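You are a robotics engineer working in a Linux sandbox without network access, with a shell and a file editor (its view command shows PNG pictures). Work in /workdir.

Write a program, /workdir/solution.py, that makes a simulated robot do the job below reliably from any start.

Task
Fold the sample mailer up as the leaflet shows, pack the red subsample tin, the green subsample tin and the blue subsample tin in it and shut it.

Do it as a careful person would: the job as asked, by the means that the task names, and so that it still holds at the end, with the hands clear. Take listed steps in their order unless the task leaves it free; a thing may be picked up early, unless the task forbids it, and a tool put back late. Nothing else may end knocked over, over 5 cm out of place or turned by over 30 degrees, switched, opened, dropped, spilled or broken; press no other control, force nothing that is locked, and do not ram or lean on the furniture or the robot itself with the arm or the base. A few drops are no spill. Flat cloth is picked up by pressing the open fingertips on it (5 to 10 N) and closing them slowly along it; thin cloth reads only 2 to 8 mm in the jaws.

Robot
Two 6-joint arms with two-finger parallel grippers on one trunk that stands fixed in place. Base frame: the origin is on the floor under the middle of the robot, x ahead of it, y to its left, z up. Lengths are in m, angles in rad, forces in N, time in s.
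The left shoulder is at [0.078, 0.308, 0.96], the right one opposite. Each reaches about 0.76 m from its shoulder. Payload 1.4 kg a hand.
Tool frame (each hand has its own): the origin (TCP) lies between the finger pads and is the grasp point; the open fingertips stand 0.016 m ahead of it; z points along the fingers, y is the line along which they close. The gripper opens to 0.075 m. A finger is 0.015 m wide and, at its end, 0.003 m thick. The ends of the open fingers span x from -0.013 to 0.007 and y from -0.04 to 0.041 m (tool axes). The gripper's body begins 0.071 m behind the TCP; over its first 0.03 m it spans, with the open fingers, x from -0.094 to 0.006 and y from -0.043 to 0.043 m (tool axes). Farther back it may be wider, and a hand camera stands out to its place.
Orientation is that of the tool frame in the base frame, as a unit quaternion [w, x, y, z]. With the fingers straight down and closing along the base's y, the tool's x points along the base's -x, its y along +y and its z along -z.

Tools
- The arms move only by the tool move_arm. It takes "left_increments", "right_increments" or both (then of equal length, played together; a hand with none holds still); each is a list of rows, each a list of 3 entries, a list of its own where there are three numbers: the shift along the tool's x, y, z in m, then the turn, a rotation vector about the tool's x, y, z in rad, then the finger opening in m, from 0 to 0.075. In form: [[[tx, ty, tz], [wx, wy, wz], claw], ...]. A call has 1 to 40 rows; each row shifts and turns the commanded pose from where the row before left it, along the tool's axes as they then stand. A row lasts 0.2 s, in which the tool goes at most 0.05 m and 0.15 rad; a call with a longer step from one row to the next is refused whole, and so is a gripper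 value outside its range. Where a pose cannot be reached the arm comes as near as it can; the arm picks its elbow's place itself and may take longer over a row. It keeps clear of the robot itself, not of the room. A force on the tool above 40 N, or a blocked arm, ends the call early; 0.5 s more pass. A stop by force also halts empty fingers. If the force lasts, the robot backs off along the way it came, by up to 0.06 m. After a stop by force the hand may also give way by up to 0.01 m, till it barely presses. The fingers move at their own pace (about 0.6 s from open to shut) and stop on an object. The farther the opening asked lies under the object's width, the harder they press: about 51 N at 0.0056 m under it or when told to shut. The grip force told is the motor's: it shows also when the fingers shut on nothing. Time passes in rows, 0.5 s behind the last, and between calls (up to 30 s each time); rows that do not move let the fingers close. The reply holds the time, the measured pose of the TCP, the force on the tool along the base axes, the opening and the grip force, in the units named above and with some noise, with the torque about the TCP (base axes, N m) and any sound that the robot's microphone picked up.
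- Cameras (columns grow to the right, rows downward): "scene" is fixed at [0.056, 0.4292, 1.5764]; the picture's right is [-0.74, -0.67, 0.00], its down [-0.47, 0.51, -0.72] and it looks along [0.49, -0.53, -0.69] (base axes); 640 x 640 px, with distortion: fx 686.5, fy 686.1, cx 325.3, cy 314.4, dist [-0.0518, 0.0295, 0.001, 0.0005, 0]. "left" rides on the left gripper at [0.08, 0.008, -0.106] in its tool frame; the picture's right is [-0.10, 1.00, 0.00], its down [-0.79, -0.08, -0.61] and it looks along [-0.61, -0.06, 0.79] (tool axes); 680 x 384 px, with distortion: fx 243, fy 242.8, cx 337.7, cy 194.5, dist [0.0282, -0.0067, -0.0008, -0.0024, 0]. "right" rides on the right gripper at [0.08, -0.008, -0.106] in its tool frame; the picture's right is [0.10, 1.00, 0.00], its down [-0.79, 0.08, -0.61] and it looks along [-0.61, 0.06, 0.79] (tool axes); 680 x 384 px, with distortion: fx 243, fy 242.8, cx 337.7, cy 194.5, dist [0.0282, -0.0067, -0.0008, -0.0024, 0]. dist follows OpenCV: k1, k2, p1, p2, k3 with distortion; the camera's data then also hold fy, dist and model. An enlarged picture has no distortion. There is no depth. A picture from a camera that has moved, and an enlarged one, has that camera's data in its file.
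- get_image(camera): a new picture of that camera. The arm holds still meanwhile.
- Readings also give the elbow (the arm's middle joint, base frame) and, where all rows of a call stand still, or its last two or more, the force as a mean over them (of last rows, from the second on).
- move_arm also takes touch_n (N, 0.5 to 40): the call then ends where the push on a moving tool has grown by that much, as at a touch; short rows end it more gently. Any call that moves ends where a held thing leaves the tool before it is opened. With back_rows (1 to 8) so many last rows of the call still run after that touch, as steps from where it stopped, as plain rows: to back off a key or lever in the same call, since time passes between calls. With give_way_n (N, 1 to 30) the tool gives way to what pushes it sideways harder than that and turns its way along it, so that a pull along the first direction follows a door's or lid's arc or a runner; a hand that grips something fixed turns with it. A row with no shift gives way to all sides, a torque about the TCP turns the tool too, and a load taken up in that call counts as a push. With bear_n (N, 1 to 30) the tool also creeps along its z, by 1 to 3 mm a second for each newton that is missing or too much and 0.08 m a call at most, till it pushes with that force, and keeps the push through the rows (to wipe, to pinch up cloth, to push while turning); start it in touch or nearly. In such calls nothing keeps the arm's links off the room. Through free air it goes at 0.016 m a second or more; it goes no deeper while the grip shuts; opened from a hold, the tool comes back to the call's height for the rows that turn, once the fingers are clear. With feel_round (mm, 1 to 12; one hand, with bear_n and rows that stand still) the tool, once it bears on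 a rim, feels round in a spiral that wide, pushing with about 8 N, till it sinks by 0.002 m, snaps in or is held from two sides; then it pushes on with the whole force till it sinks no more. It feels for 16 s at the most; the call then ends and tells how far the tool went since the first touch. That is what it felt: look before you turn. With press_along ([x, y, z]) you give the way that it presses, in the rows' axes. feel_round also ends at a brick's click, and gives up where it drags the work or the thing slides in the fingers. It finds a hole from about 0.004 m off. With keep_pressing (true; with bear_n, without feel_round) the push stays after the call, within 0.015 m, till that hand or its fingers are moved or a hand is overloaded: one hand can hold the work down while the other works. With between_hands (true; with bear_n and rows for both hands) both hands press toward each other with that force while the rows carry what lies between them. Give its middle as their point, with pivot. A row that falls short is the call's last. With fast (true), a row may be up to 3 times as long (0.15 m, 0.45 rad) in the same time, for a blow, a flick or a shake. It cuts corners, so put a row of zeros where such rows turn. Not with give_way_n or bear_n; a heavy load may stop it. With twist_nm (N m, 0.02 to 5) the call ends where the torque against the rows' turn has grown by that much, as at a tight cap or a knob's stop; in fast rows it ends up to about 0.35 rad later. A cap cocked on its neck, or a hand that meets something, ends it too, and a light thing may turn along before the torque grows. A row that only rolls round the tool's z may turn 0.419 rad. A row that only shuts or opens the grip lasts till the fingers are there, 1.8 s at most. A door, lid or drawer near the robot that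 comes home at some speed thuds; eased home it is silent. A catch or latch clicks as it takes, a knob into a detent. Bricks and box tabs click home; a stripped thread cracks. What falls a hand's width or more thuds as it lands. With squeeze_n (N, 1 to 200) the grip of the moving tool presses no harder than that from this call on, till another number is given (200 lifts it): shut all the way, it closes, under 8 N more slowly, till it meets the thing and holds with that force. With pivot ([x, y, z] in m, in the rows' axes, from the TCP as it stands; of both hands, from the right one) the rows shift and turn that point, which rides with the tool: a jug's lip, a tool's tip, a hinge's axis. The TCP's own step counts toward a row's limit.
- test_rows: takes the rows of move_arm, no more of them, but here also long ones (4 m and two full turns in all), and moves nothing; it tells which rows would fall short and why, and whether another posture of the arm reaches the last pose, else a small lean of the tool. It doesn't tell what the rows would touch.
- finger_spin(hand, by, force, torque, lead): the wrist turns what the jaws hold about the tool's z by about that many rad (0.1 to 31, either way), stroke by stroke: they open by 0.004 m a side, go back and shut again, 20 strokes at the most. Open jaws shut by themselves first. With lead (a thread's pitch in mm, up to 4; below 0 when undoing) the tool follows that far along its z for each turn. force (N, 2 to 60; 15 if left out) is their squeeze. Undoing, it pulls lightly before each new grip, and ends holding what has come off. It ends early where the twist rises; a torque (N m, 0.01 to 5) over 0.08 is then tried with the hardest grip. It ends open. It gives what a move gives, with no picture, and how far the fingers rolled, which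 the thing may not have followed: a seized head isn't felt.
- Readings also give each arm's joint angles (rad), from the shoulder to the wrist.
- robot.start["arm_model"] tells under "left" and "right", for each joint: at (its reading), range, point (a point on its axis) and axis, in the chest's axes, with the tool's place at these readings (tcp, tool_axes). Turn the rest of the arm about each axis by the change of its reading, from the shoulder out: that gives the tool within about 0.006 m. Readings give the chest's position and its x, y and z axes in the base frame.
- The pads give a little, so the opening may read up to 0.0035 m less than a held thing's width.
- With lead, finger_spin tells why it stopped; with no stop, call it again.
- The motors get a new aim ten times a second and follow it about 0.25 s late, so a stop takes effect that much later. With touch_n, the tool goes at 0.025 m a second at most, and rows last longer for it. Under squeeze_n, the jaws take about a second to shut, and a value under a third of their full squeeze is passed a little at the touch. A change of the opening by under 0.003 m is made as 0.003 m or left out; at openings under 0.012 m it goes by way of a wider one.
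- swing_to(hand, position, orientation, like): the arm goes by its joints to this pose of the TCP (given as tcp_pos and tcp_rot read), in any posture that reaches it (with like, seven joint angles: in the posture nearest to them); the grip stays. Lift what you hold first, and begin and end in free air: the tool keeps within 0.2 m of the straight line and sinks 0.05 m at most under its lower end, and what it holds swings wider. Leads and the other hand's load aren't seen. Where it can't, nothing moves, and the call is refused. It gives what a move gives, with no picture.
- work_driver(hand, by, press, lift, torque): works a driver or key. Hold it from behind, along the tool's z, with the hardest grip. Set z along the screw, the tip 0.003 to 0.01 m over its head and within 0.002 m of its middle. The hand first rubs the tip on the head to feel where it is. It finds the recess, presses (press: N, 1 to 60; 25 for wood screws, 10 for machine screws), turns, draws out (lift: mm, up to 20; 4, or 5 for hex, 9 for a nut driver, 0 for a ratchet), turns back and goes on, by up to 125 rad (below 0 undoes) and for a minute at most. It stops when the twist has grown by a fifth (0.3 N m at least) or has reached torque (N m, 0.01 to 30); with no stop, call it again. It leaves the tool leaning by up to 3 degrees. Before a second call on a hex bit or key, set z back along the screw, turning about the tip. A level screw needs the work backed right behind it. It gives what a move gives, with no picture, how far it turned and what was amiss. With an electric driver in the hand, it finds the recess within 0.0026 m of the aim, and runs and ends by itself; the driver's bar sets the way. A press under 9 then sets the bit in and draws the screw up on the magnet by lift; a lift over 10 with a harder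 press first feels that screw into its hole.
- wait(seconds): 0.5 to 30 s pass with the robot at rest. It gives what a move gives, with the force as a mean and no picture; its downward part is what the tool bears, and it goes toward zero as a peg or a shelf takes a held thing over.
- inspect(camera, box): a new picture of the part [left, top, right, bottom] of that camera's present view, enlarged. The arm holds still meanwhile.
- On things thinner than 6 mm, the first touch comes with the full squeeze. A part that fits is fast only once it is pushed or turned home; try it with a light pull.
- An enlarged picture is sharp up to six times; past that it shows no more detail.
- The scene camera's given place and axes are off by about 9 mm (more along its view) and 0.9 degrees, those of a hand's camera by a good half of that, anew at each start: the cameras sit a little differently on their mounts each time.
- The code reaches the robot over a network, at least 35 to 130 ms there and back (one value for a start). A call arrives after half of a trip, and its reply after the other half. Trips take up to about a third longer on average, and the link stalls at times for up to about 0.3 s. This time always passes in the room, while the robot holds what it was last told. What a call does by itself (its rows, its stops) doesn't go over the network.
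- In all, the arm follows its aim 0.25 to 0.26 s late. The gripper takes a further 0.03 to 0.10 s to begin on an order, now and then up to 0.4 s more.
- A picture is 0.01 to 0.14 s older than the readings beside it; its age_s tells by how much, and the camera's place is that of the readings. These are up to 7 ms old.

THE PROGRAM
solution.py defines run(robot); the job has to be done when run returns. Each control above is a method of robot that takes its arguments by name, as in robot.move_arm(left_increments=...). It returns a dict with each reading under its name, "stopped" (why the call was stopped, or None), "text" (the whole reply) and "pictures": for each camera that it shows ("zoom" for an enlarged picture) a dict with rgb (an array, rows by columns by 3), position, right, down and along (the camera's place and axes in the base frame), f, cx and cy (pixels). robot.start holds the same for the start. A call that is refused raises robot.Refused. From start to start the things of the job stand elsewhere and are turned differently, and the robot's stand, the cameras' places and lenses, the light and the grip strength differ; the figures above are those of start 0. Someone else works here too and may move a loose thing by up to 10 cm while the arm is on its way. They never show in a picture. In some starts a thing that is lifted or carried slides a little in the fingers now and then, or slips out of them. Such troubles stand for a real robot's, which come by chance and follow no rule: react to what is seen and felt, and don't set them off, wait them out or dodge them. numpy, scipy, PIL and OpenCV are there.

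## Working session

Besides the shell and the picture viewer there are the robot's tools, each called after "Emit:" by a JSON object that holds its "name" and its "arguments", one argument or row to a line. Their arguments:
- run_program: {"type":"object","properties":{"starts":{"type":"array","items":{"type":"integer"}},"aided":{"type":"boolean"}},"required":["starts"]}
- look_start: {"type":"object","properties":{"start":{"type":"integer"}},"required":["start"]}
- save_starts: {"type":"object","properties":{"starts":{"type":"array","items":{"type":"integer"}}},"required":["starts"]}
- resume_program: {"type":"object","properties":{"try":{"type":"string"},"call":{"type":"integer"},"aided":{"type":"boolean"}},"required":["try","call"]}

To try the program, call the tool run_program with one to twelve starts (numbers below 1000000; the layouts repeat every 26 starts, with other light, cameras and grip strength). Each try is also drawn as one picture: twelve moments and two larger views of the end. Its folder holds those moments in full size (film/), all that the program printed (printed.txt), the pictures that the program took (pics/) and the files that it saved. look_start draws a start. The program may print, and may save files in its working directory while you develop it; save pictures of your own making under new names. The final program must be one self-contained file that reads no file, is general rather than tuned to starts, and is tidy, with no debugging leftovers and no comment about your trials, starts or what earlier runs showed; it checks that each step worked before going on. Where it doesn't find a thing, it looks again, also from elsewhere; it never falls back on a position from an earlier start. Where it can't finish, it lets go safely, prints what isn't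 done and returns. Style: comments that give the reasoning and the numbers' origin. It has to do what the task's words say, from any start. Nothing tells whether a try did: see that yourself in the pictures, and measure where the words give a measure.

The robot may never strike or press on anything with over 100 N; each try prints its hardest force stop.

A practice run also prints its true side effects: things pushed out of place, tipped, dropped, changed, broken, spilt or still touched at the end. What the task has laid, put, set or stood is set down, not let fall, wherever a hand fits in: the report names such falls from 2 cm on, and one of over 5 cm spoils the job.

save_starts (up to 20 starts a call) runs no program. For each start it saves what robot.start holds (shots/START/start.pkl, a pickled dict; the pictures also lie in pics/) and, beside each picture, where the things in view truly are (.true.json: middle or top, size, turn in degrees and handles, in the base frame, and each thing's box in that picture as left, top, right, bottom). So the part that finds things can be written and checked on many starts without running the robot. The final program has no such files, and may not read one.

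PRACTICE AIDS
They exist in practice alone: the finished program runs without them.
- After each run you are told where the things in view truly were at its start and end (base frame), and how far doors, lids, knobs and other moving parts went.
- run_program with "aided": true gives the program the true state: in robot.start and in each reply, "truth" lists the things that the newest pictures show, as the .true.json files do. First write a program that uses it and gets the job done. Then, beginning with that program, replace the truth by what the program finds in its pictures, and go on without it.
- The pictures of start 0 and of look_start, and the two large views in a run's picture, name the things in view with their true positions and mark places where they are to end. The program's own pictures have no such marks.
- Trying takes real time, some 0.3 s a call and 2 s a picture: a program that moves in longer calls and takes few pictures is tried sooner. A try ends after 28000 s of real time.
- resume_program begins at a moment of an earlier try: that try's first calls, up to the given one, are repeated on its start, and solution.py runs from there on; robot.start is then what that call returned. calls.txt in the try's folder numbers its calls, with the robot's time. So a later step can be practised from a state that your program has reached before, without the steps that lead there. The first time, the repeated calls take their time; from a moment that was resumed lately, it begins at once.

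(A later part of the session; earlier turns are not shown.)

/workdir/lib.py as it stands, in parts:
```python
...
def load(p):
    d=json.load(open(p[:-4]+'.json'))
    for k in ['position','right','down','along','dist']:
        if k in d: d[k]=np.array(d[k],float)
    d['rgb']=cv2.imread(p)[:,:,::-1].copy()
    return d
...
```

View /workdir/v/m.png

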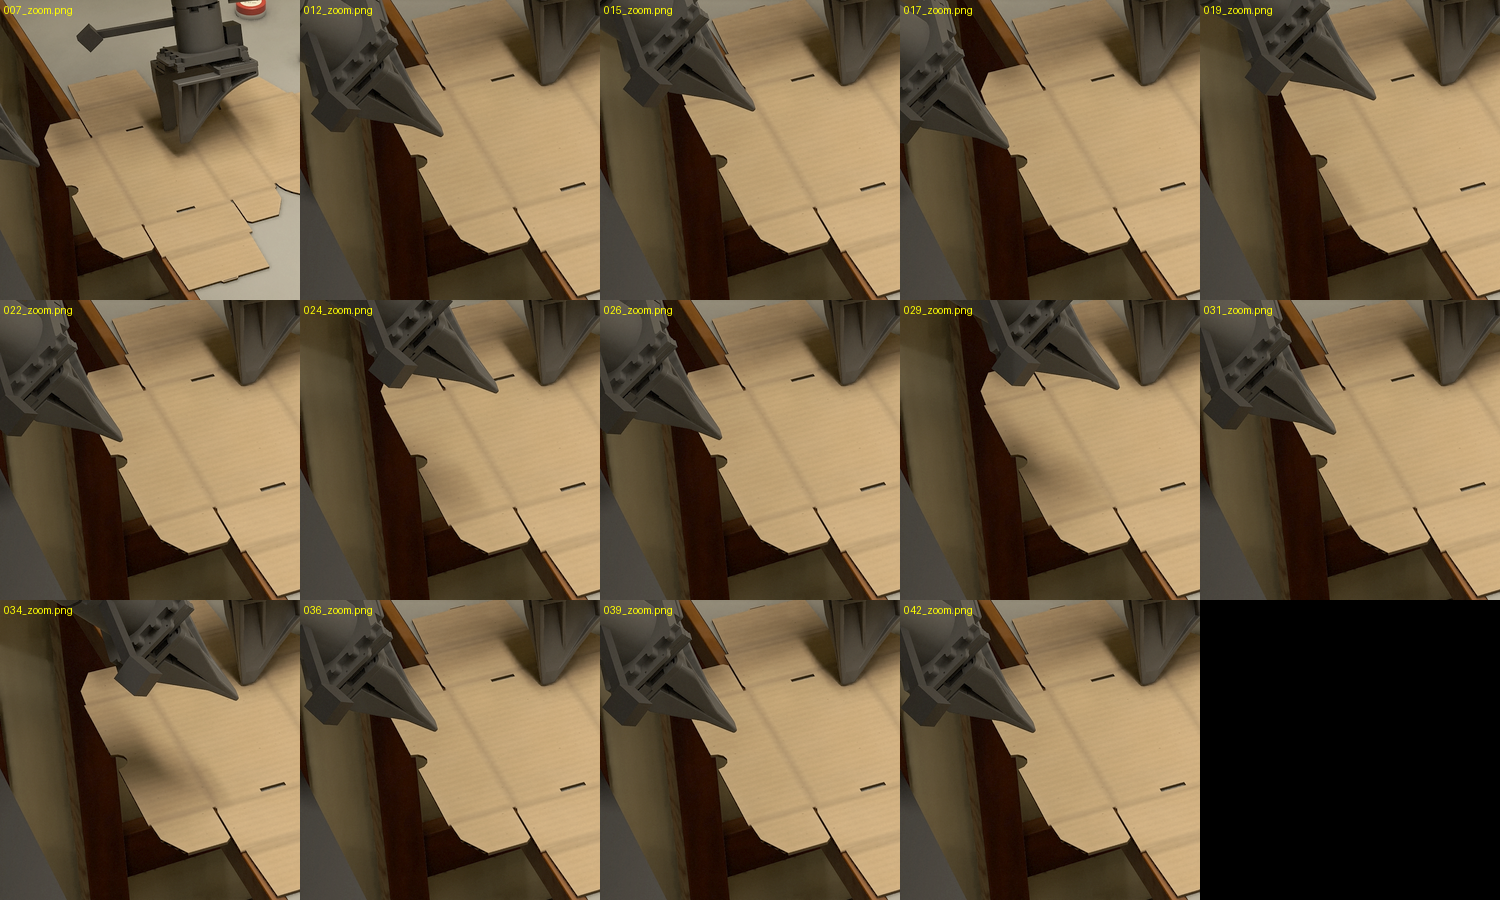

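```bash
cd /workdir; ls; cat base.py; echo ------; cat e.py; cat last.sh; cat mont.py
```

```text
base.py
e.py
fit1.py
fit2.py
fit3.py
geo.py
kin.py
last.sh
lib.py
mock.py
mont.py
pics
rect.py
runs
shots
solution.py
start0
v
import math, pickle, json
import numpy as np, cv2
from scipy.spatial.transform import Rotation as Rot

def log(*a):
    with open('log.txt','a') as f: print(*a,file=f)
def quat_to_R(q):
    return Rot.from_quat([q[1], q[2], q[3], q[0]]).as_matrix()
def R_to_quat(R):
    q = Rot.from_matrix(R).as_quat(); return [float(q[3]), float(q[0]), float(q[1]), float(q[2])]
def rot(axis, deg):
    axis = {'x': (1,0,0), 'y': (0,1,0), 'z': (0,0,1)}[axis] if isinstance(axis, str) else axis
    a = np.asarray(axis, float); return Rot.from_rotvec(a/np.linalg.norm(a)*np.radians(deg)).as_matrix()
def rotvec(R): return Rot.from_matrix(R).as_rotvec()
DOWN = np.diag([-1.0, 1.0, -1.0])
HANDS = ('left', 'right')
TIP = 0.016
def project(pic,P):
    P=np.asarray(P,float)-pic['position']
    z=P@pic['along']; x=P@pic['right']/z; y=P@pic['down']/z
    if pic.get('dist') is not None:
        k1,k2,p1,p2,k3=pic['dist']; r2=x*x+y*y; g=1+k1*r2+k2*r2*r2+k3*r2**3
        x,y=x*g+2*p1*x*y+p2*(r2+2*x*x), y*g+p1*(r2+2*y*y)+2*p2*x*y
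    return np.stack([pic['cx']+pic['f']*x,pic['cy']+pic.get('fy',pic['f'])*y],-1)
class Kin:
    """Forward and inverse kinematics of one arm from robot.start['arm_model']."""
    def __init__(s, start, hand):
        m = start['arm_model'][hand]
        s.idx = [0, 1, 3, 4, 5, 6]
        C = np.array(start['chest axes'], float).T; o = np.array(start['chest position'], float)
        s.at = np.array(m['at'])[s.idx]
        s.lo, s.hi = np.array(m['range'])[s.idx].T
        s.point = np.array(m['point'])[s.idx] @ C.T + o
        a = np.array(m['axis'])[s.idx] @ C.T
        s.axis = a / np.linalg.norm(a, axis=1)[:, None]
        s.tcp = C @ np.array(m['tcp']) + o
        s.R = Rot.from_matrix(C @ np.array(m['tool_axes']).T).as_matrix()
        s.K = [np.cross(np.eye(3), a) for a in s.axis]
    def fk(s, q):
        R = np.eye(3); t = np.zeros(3); ax = np.empty((6, 3)); pt = np.empty((6, 3))
        for i in range(6):
            ax[i] = R @ s.axis[i]; pt[i] = R @ s.point[i] + t
            d = q[i] - s.at[i]
            Q = np.eye(3) + math.sin(d) * s.K[i] + (1 - math.cos(d)) * s.K[i] @ s.K[i]
            R = R @ Q; t = pt[i] - R @ s.point[i]
        p = R @ s.tcp + t
        J = np.vstack([np.cross(ax, p - pt).T, ax.T])
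        return p, R @ s.R, J, pt
    def ik(s, p, R, q):
        q = np.array(q, float)
        for _ in range(40):
            a, A, J, _ = s.fk(q)
            e = np.r_[p - a, 0.2 * Rot.from_matrix(R @ A.T).as_rotvec()]
            if np.linalg.norm(e) < 1e-5: break
            J[3:] *= 0.2
            d = np.linalg.solve(J.T @ J + 1e-5 * np.eye(6), J.T @ e)
            q = np.clip(q + d * min(1, 0.4 / np.abs(d).max()), s.lo, s.hi)
        return q, np.linalg.norm(e)

PLAY = np.array([7.3, 24.0, 18.9, 21.0, 17.0, 16.0]) * 1e-3
SAG = np.array([-0.9, 4.4, 0.9, 2.5, -1.3, -2.2]) * 1e-3
GAIN = np.array([80., 80., 80., 10., 10., 10.])

class Arm:
    def __init__(s, start, hand):
        s.hand = hand; s.kin = Kin(start, hand)
        s.read(start)
        s.cmd = (s.tcp.copy(), s.R.copy()); s.q = s.q_read.copy(); s.lead = np.zeros(6); s.trim = np.zeros(6)
        s.goal = (s.tip.copy(), s.R.copy(), s.width, np.zeros(3))
    def read(s, rep):
        h = s.hand
        s.tcp = np.array(rep[h + '_tcp_pos'], float); s.R = quat_to_R(rep[h + '_tcp_rot'])
        s.tip = s.tcp + TIP * s.R[:, 2]; s.width = rep[h + '_gripper_width']; s.force = np.array(rep[h + '_ft_force'])
        s.q_read = s.kin.ik(s.tcp, s.R, np.array(rep[h + '_joint angles'])[s.kin.idx])[0]
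    def play(s, J, pt):
        d = PLAY.copy(); d[1] += 0.058 * (np.linalg.norm((pt[5] - pt[1])[:2]) - 0.35); return d
    def aim(s, tip, R, push):
        q, miss = s.kin.ik(tip - TIP * R[:, 2], R, s.q)
        if miss > 0.001 or (q < s.kin.lo + 0.04).any() or (q > s.kin.hi - 0.04).any() or q[2] < 0.2: raise RuntimeError(f'UNREACHABLE {s.hand} {np.round(tip, 3)} {miss:.3f} {np.round(q, 2)}')
        p, A, J, pt = s.kin.fk(q)
        s.lead = np.clip(s.lead + (q - s.q) * 8 / PLAY, -1, 1); s.q = q
        s.load = J.T @ np.r_[push, np.cross(TIP * A[:, 2], push)] / GAIN
        s.d = s.play(J, pt)
        return s.kin.fk(q + s.lead * s.d - SAG + s.load + s.trim)[:2]

class Rig:
    def __init__(s, robot):
        s.robot = robot; s.last = robot.start
        s.arm = {h: Arm(robot.start, h) for h in HANDS}
        s.scene = None; s.c = np.zeros(3); s.M = np.eye(3)
    def show(s, tag='', hands=HANDS):
        f = lambda a, n=1: ' '.join(f'{x:.{n}f}' for x in a)
        for h in hands:
            a = s.arm[h]
            log(f"{tag} {h[0]} tip=[{f((a.tip-s.c)@s.M*1000)}] err=[{f((a.tip-a.goal[0])@s.M*1000)}] r=[{f(np.degrees(rotvec(a.R@a.goal[1].T))@s.M)}] w={a.width*1000:.1f}")
    def send(s, poses, **kw):
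        """poses: hand -> list of (tcp, R, opening) commanded; played together"""
        rows = {h: [] for h in poses}; ends = {h: [] for h in poses}
        cur = {h: s.arm[h].cmd for h in poses}
        for i in range(len(next(iter(poses.values())))):
            k = max(max(math.ceil(np.linalg.norm(P[i][0] - cur[h][0]) / 0.049), math.ceil(np.linalg.norm(rotvec(cur[h][1].T @ P[i][1])) / 0.148), 1) for h, P in poses.items())
            for h, P in poses.items():
                p, R = cur[h]; d = (P[i][0] - p) / k; w = rotvec(R.T @ P[i][1]) / k
                for j in range(k):
                    rows[h].append([(R.T @ d).tolist(), w.tolist(), float(np.clip(P[i][2], 0, 0.075))])
                    p = p + d; R = R @ Rot.from_rotvec(w).as_matrix(); ends[h].append((p, R))
                cur[h] = P[i][:2]
        N = len(next(iter(rows.values())))
        for a in range(0, N, 40):
            s.last = s.robot.move_arm(**{h + '_increments': r[a:a + 40] for h, r in rows.items()}, **kw)
            for h in poses: s.arm[h].cmd = ends[h][min(a + 40, N) - 1]
            for A in s.arm.values(): A.read(s.last)
            for k in s.last:
                if 'out of reach' in k: raise RuntimeError(k + s.last[k])
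            if s.last['stopped']:
                raise RuntimeError('STOPPED ' + s.last['stopped'])
        return s.last
    def move(s, left=None, right=None, step=0.03, turn=0.12, hold=0, **kw):
        """each hand: way points (tip, R, opening[, push]); None keeps"""
        paths = {h: (w if isinstance(w, list) else [w]) for h, w in (('left', left), ('right', right)) if w is not None}
        poses = {h: [] for h in paths}
        for i in range(max(len(w) for w in paths.values())):
            goal = {}; k = 1
            for h, w in paths.items():
                cur = s.arm[h].goal; wp = tuple(w[min(i, len(w) - 1)])
                if len(wp) == 3: wp += (np.zeros(3),)
                goal[h] = g = tuple(c if x is None else (np.asarray(x, float) if j != 2 else x) for j, (c, x) in enumerate(zip(cur, wp)))
                k = max(k, math.ceil(np.linalg.norm(g[0] - cur[0]) / step - 1e-6), math.ceil(np.linalg.norm(rotvec(cur[1].T @ g[1])) / turn - 1e-6), math.ceil(np.linalg.norm(g[3] - cur[3]) / 2.5 - 1e-6))
            for h in paths:
                A = s.arm[h]; c, g = A.goal, goal[h]; w = rotvec(c[1].T @ g[1])
                for t in np.arange(1, k + 1) / k:
                    poses[h].append(A.aim(c[0] + t * (g[0] - c[0]), c[1] @ Rot.from_rotvec(t * w).as_matrix(), c[3] + t * (g[3] - c[3])) + (c[2] + t * (g[2] - c[2]),))
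                A.goal = g
        for P in poses.values(): P += P[-1:] * hold
        return s.send(poses, **kw)
    def settle(s, hands=HANDS, n=2, tol=0.0008):
        for _ in range(n):
            poses = {}
            for h in hands:
                A = s.arm[h]
                if np.linalg.norm(A.tip - A.goal[0]) < tol: continue
                err = A.q - A.q_read
                now = A.kin.ik(*A.cmd, A.q)[0]
                have = now - A.q_read + SAG - A.load
                sg = np.sign(err)
                new = np.where(np.abs(err) > np.r_[1, 1, 1, 3, 3, 5] * 1e-3, A.q - SAG + A.load + sg * np.maximum(A.d * 0.9, sg * have), now)
                A.lead = np.clip((new - A.q + SAG - A.load) / A.d, -1, 1)
                poses[h] = [A.kin.fk(new)[:2] + (A.goal[2],)]
            if not poses: break
            s.send(poses)
    def zoom(s, P, size, camera='scene'):
        pic = s.scene
        uv = project(pic, P); r = size/2*pic['f']/((np.asarray(P)-pic['position'])@pic['along'])
        r = min(r, 319)
        u = min(max(uv[0], r), 639-r); v = min(max(uv[1], r), 639-r)
        return s.robot.inspect(camera=camera, box=[int(u-r), int(v-r), int(u-r)+int(2*r), int(v-r)+int(2*r)])

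def things(rep): return rep['truth'] if isinstance(rep['truth'], list) else rep['truth']['things']
def truth_mailer(rep):
    for t in things(rep):
        if t['name'] == 'sample mailer':
            return np.array(t['centre']), t['yaw']
def angles(rep):
    o = []
    for t in things(rep):
        if t['name'] == 'sample mailer': o.insert(0, f"M{np.round(np.array(t['centre'])*1000).astype(int).tolist()} {t['yaw']:.0f} tilt{t.get('tilt')}")
        elif 'now' in t and abs(t['now']) > 1.5: o.append(''.join(w[0] for w in t['name'].split()[2:]) + f"={t['now']:.0f}")
    return ' '.join(o[:1]+sorted(o[1:]))
class Exp:
    def __init__(s, robot):
        s.g = g = Rig(robot); g.scene = robot.get_image(camera='scene')['pictures']['scene'] if 'scene' not in robot.start.get('pictures',{}) else robot.start['pictures']['scene']
    def frame(s, c, yaw):
        c=np.array(c,float); c[2]=0.74; s.c=s.g.c=c; s.M=s.g.M=rot('z',yaw); s.RD=rot('z',yaw+90)@DOWN
    def W(s,u,v,z): return s.c + s.M@np.array([u,v,z])/1000
    def T(s,u,v,z,yaw=0,tu=0,tv=0,w=0.0,F=(0,0,0)):
        """tip at u,v,z; yaw about vertical; then lean: body towards +u by tu, towards +v by tv"""
        R=rot(s.M[:,0],-tv)@rot(s.M[:,1],tu)@rot('z',yaw)@s.RD
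        return (s.W(u,v,z),R,w,s.M@np.array(F,float))
    def look(s,tag,P=(0,0,30),size=0.35):
        r=s.g.zoom(s.W(*P),size); log(tag, angles(r)); return r
------
def run(robot):
    x=Exp(robot); g=x.g; x.frame(*truth_mailer(robot.start)); T=x.T
    g.move(left=T(-50,20,30,0,-25), right=T(40,-125,80,90,0,-15))
    g.move(left=[T(-50,20,3,0,-25),T(-50,20,3,0,-25,F=(0,0,-8))],right=T(40,-125,-18,90,0,-15),step=0.015); g.show('b')
    g.move(right=T(40,-110,-18,90,0,-15,F=(0,2,0)),step=0.005); g.show('edge',['right'])
    def arc(a,F=2): 
        a=np.radians(a); return T(40,-52-58*np.cos(a),-18+58*np.sin(a),90,0,-15,F=(0,F*np.cos(a),-F*np.sin(a)*0))
    g.move(right=[arc(a) for a in (10,20,30,40,50)],step=0.005); g.show('arc',['right'])
    x.look('s',(30,-60,30),0.25)
    for v,z in ((-78,26),(-125,26),(-62,26),(-115,26),(-45,35),(-110,30),(-25,35),(-100,30),(-5,25),(-100,30)):
        g.move(right=T(40,v,z,90,0,-15),step=0.008); g.show(f'v{v} z{z}',['right'])
        x.look('s',(30,-60,30),0.25)
    robot.wait(seconds=10); x.look('w',(30,-60,30),0.25)
    robot.wait(seconds=30); x.look('w',(30,-60,30),0.25)
d=$(ls -dt runs/* | head -1); echo $d; cat $d/log.txt 2>/dev/null | cut -c1-${1:-250}
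import sys,glob
from PIL import Image, ImageDraw
d=sorted(glob.glob('runs/*'))[-1]
pat=sys.argv[1] if len(sys.argv)>1 else '*zoom'
cols=int(sys.argv[2]) if len(sys.argv)>2 else 4
sz=int(sys.argv[3]) if len(sys.argv)>3 else 480
sl=eval('slice('+sys.argv[4]+')') if len(sys.argv)>4 else slice(None)
if len(sys.argv)>5: d=glob.glob('runs/'+sys.argv[5]+'*')[0]
f=sorted(sum([glob.glob(f'{d}/pics/{p}.png') for p in pat.split(',')],[]),key=lambda p:int(p.split('/')[-1].split('_')[0]))
f=[p for p in f if not p.split('/')[-1].startswith('000_')][sl]
ims=[Image.open(p) for p in f]
ims=[i.resize((sz,sz*i.size[1]//i.size[0]),Image.LANCZOS).point(lambda v:int(255*(v/255)**0.75)) for i in ims]
h=max(i.size[1] for i in ims)
W=Image.new('RGB',(cols*sz,h*((len(f)+cols-1)//cols)))
for i,(p,im) in enumerate(zip(f,ims)):
    ImageDraw.Draw(im).text((4,4),p.split('/')[-1],fill=(255,255,0))
    W.paste(im,((i%cols)*sz,(i//cols)*h))
W.save('v/m.png'); print(d,len(f))
```

View /workdir/start0/pics/000_scene.png

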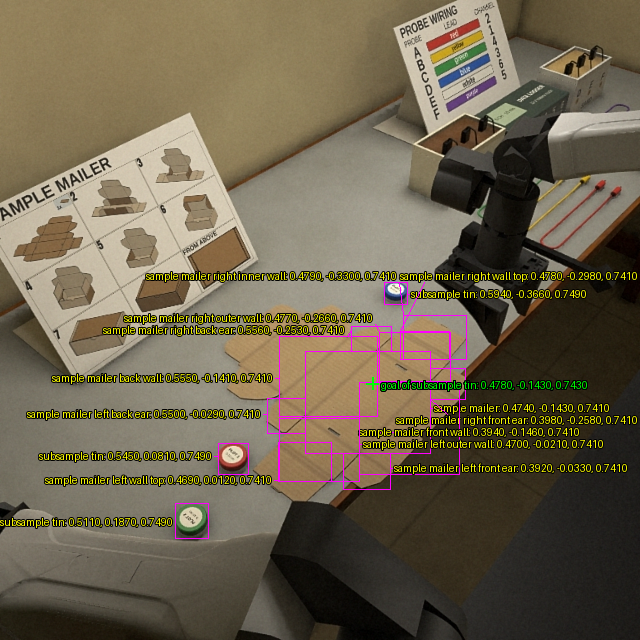

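```bash
cd /workdir; ls runs v; python3 - <<'E'
import json
t=json.load(open('shots/14/pics/000_scene.true.json'))
t=t if isinstance(t,list) else t['things']
for x in t: print(x)
E
cat mock.py; cat lib.py
```

```text
runs:
003_start0
004_start4
005_start2
006_start2
007_start2
008_start2
009_start0
010_start17
010_start6
011_start2
012_start14
013_start14
014_start14

v:
blank.png
leaf.png
m.png
m0.png
m1.png
m2.png
p.png
rect.png
{'name': 'sample mailer', 'centre': [0.415, -0.036, 0.741], 'size': [0.186, 0.103, 0.003], 'yaw': -94.0, 'tilt': 0, 'foot_top_z': [0.74, 0.743], 'box': [234, 353, 314, 417]}
{'name': 'subsample tin', 'centre': [0.647, 0.247, 0.749], 'size': [0.042, 0.042, 0.019], 'yaw': -32.0, 'tilt': 0, 'foot_top_z': [0.74, 0.759], 'box': [309, 284, 325, 299]}
{'name': 'sample mailer inside', 'top': [0.419, -0.037, 0.743], 'size': [0.142, 0.076], 'yaw': -94.0}
{'name': 'subsample tin', 'centre': [0.669, 0.095, 0.749], 'size': [0.042, 0.042, 0.019], 'yaw': 157.0, 'tilt': 0, 'foot_top_z': [0.74, 0.759], 'box': [345, 311, 364, 328]}
{'name': 'subsample tin', 'centre': [0.541, -0.316, 0.749], 'size': [0.042, 0.042, 0.019], 'yaw': -140.0, 'tilt': 0, 'foot_top_z': [0.74, 0.759], 'box': [385, 433, 409, 455]}
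{'name': 'sample mailer right front ear', 'centre': [0.329, -0.143, 0.741], 'handles': [[0.331, -0.16, 0.741]], 'moves': 'turns', 'axis': [-1.0, 0.07, 0.0], 'pivot': [0.328, -0.12, 0.741], 'now': -0.0, 'shut_open': [90.0, 0.0], 'box': [233, 415, 267, 436]}
{'name': 'sample mailer right wall top', 'centre': [0.405, -0.191, 0.741], 'moves': 'turns', 'axis': [-1.0, 0.07, 0.0], 'pivot': [0.405, -0.187, 0.741], 'now': -0.0, 'shut_open': [90.0, 0.0], 'box': [274, 421, 324, 436]}
{'name': 'sample mailer right outer wall', 'centre': [0.407, -0.158, 0.741], 'moves': 'turns', 'axis': [-1.0, 0.07, 0.0], 'pivot': [0.409, -0.129, 0.741], 'now': -0.0, 'shut_open': [90.0, 0.0], 'box': [262, 403, 325, 435]}
{'name': 'sample mailer right inner wall', 'centre': [0.402, -0.222, 0.741], 'handles': [[0.401, -0.243, 0.741]], 'moves': 'turns', 'axis': [-1.0, 0.07, 0.0], 'pivot': [0.404, -0.194, 0.741], 'now': -0.0, 'shut_open': [90.0, 0.0], 'box': [274, 423, 334, 456]}
{'name': 'sample mailer right back ear', 'centre': [0.486, -0.154, 0.741], 'handles': [[0.481, -0.17, 0.741]], 'moves': 'turns', 'axis': [-1.0, 0.07, 0.0], 'pivot': [0.49, -0.131, 0.741], 'now': 0.0, 'shut_open': [90.0, 0.0], 'box': [314, 395, 343, 417]}
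{'name': 'sample mailer front wall', 'centre': [0.335, -0.031, 0.741], 'moves': 'turns', 'axis': [0.07, 1.0, 0.0], 'pivot': [0.364, -0.033, 0.741], 'now': -0.0, 'shut_open': [90.0, 0.0], 'box': [207, 364, 261, 423]}
{'name': 'sample mailer back wall', 'centre': [0.496, -0.042, 0.741], 'moves': 'turns', 'axis': [-0.07, -1.0, 0.0], 'pivot': [0.466, -0.04, 0.741], 'now': -0.0, 'shut_open': [90.0, 0.0], 'box': [281, 348, 340, 403]}
{'name': 'sample mailer right lid wing', 'centre': [0.568, -0.15, 0.741], 'handles': [[0.576, -0.17, 0.741]], 'moves': 'turns', 'axis': [-1.0, 0.07, 0.0], 'pivot': [0.567, -0.129, 0.741], 'now': 0.0, 'shut_open': [90.0, 0.0], 'box': [340, 383, 384, 403]}
{'name': 'sample mailer left front ear', 'centre': [0.344, 0.081, 0.741], 'handles': [[0.349, 0.098, 0.741]], 'moves': 'turns', 'axis': [1.0, -0.07, 0.0], 'pivot': [0.34, 0.059, 0.741], 'now': -0.0, 'shut_open': [90.0, 0.0], 'box': [206, 354, 233, 370]}
{'name': 'sample mailer lid', 'centre': [0.574, -0.047, 0.741], 'moves': 'turns', 'axis': [-0.07, -1.0, 0.0], 'pivot': [0.524, -0.044, 0.741], 'now': -0.0, 'shut_open': [90.0, 0.0], 'box': [309, 340, 384, 394]}
{'name': 'sample mailer left outer wall', 'centre': [0.423, 0.086, 0.741], 'moves': 'turns', 'axis': [1.0, -0.07, 0.0], 'pivot': [0.421, 0.057, 0.741], 'now': -0.0, 'shut_open': [90.0, 0.0], 'box': [225, 341, 281, 364]}
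import sys,pickle,json,os,copy
src=open('solution.py').read(); G={}; exec(compile(src,'solution.py','exec'),G)
import numpy as np
from scipy.spatial.transform import Rotation as Rot
G['log']=(lambda *a:print(*a)) if len(sys.argv)>2 else (lambda *a:None)
class Mock:
    class Refused(Exception): pass
    def __init__(s,n):
        s.start=pickle.load(open(f'shots/{n}/start.pkl','rb'))
        s.start['truth']=json.load(open(f'shots/{n}/pics/000_scene.true.json'))['things']
        s.K={h:G['Kin'](s.start,h) for h in ('left','right')}; s.q={h:s.K[h].at.copy() for h in s.K}; s.qc=copy.deepcopy(s.q)
        s.cmd={h:(np.array(s.start[h+'_tcp_pos']),G['quat_to_R'](s.start[h+'_tcp_rot'])) for h in s.K}; s.rep=dict(s.start); s.n=0; s.t=0
    def move_arm(s,**kw):
        s.n+=1; s.rep=dict(s.rep)
        for h in s.K:
            rows=kw.get(h+'_increments')
            if not rows: continue
            p,R=s.cmd[h]
            for t,w,g in rows:
                assert np.linalg.norm(t)<=0.05 and np.linalg.norm(w)<=0.15
                p=p+R@t; R=R@Rot.from_rotvec(w).as_matrix()
                s.qc[h]=s.K[h].ik(p,R,s.qc[h])[0]; c=s.qc[h]+G['SAG']; s.q[h]=np.clip(s.q[h],c-G['PLAY'],c+G['PLAY'])
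            s.cmd[h]=(p,R); a,A=s.K[h].fk(s.q[h])[:2]
            s.rep[h+'_tcp_pos']=a.tolist(); s.rep[h+'_tcp_rot']=G['R_to_quat'](A); s.rep[h+'_gripper_width']=g
            s.rep[h+'_joint angles']=np.insert(s.q[h],2,0).tolist(); n=len(rows)
        s.t+=n*0.2+0.6; s.rep['time']=s.t
        return s.rep
    def wait(s,seconds): return s.rep
    def inspect(s,camera,box): r=dict(s.start); r['pictures']={'zoom':s.start['pictures'][camera]}; return r
    def get_image(s,camera): return s.start
for n in sys.argv[1].split(','):
    m=Mock(int(n))
    try: G['run'](m); print(n,'ok',m.n,round(m.t))
    except RuntimeError as e: print(n,'call',m.n,e)
import json, numpy as np, cv2, glob, pickle
def load(p):
    d=json.load(open(p[:-4]+'.json'))
    for k in ['position','right','down','along','dist']:
        if k in d: d[k]=np.array(d[k],float)
    d['rgb']=cv2.imread(p)[:,:,::-1].copy()
    return d
def project(pic,P):
    P=np.asarray(P,float)-pic['position']
    z=P@pic['along']; x=P@pic['right']/z; y=P@pic['down']/z
    if pic.get('dist') is not None:
        k1,k2,p1,p2,k3=pic['dist']; r2=x*x+y*y; g=1+k1*r2+k2*r2*r2+k3*r2**3
        x,y=x*g+2*p1*x*y+p2*(r2+2*x*x), y*g+p1*(r2+2*y*y)+2*p2*x*y
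    return np.stack([pic['cx']+pic['f']*x,pic['cy']+pic.get('fy',pic['f'])*y],-1)
```

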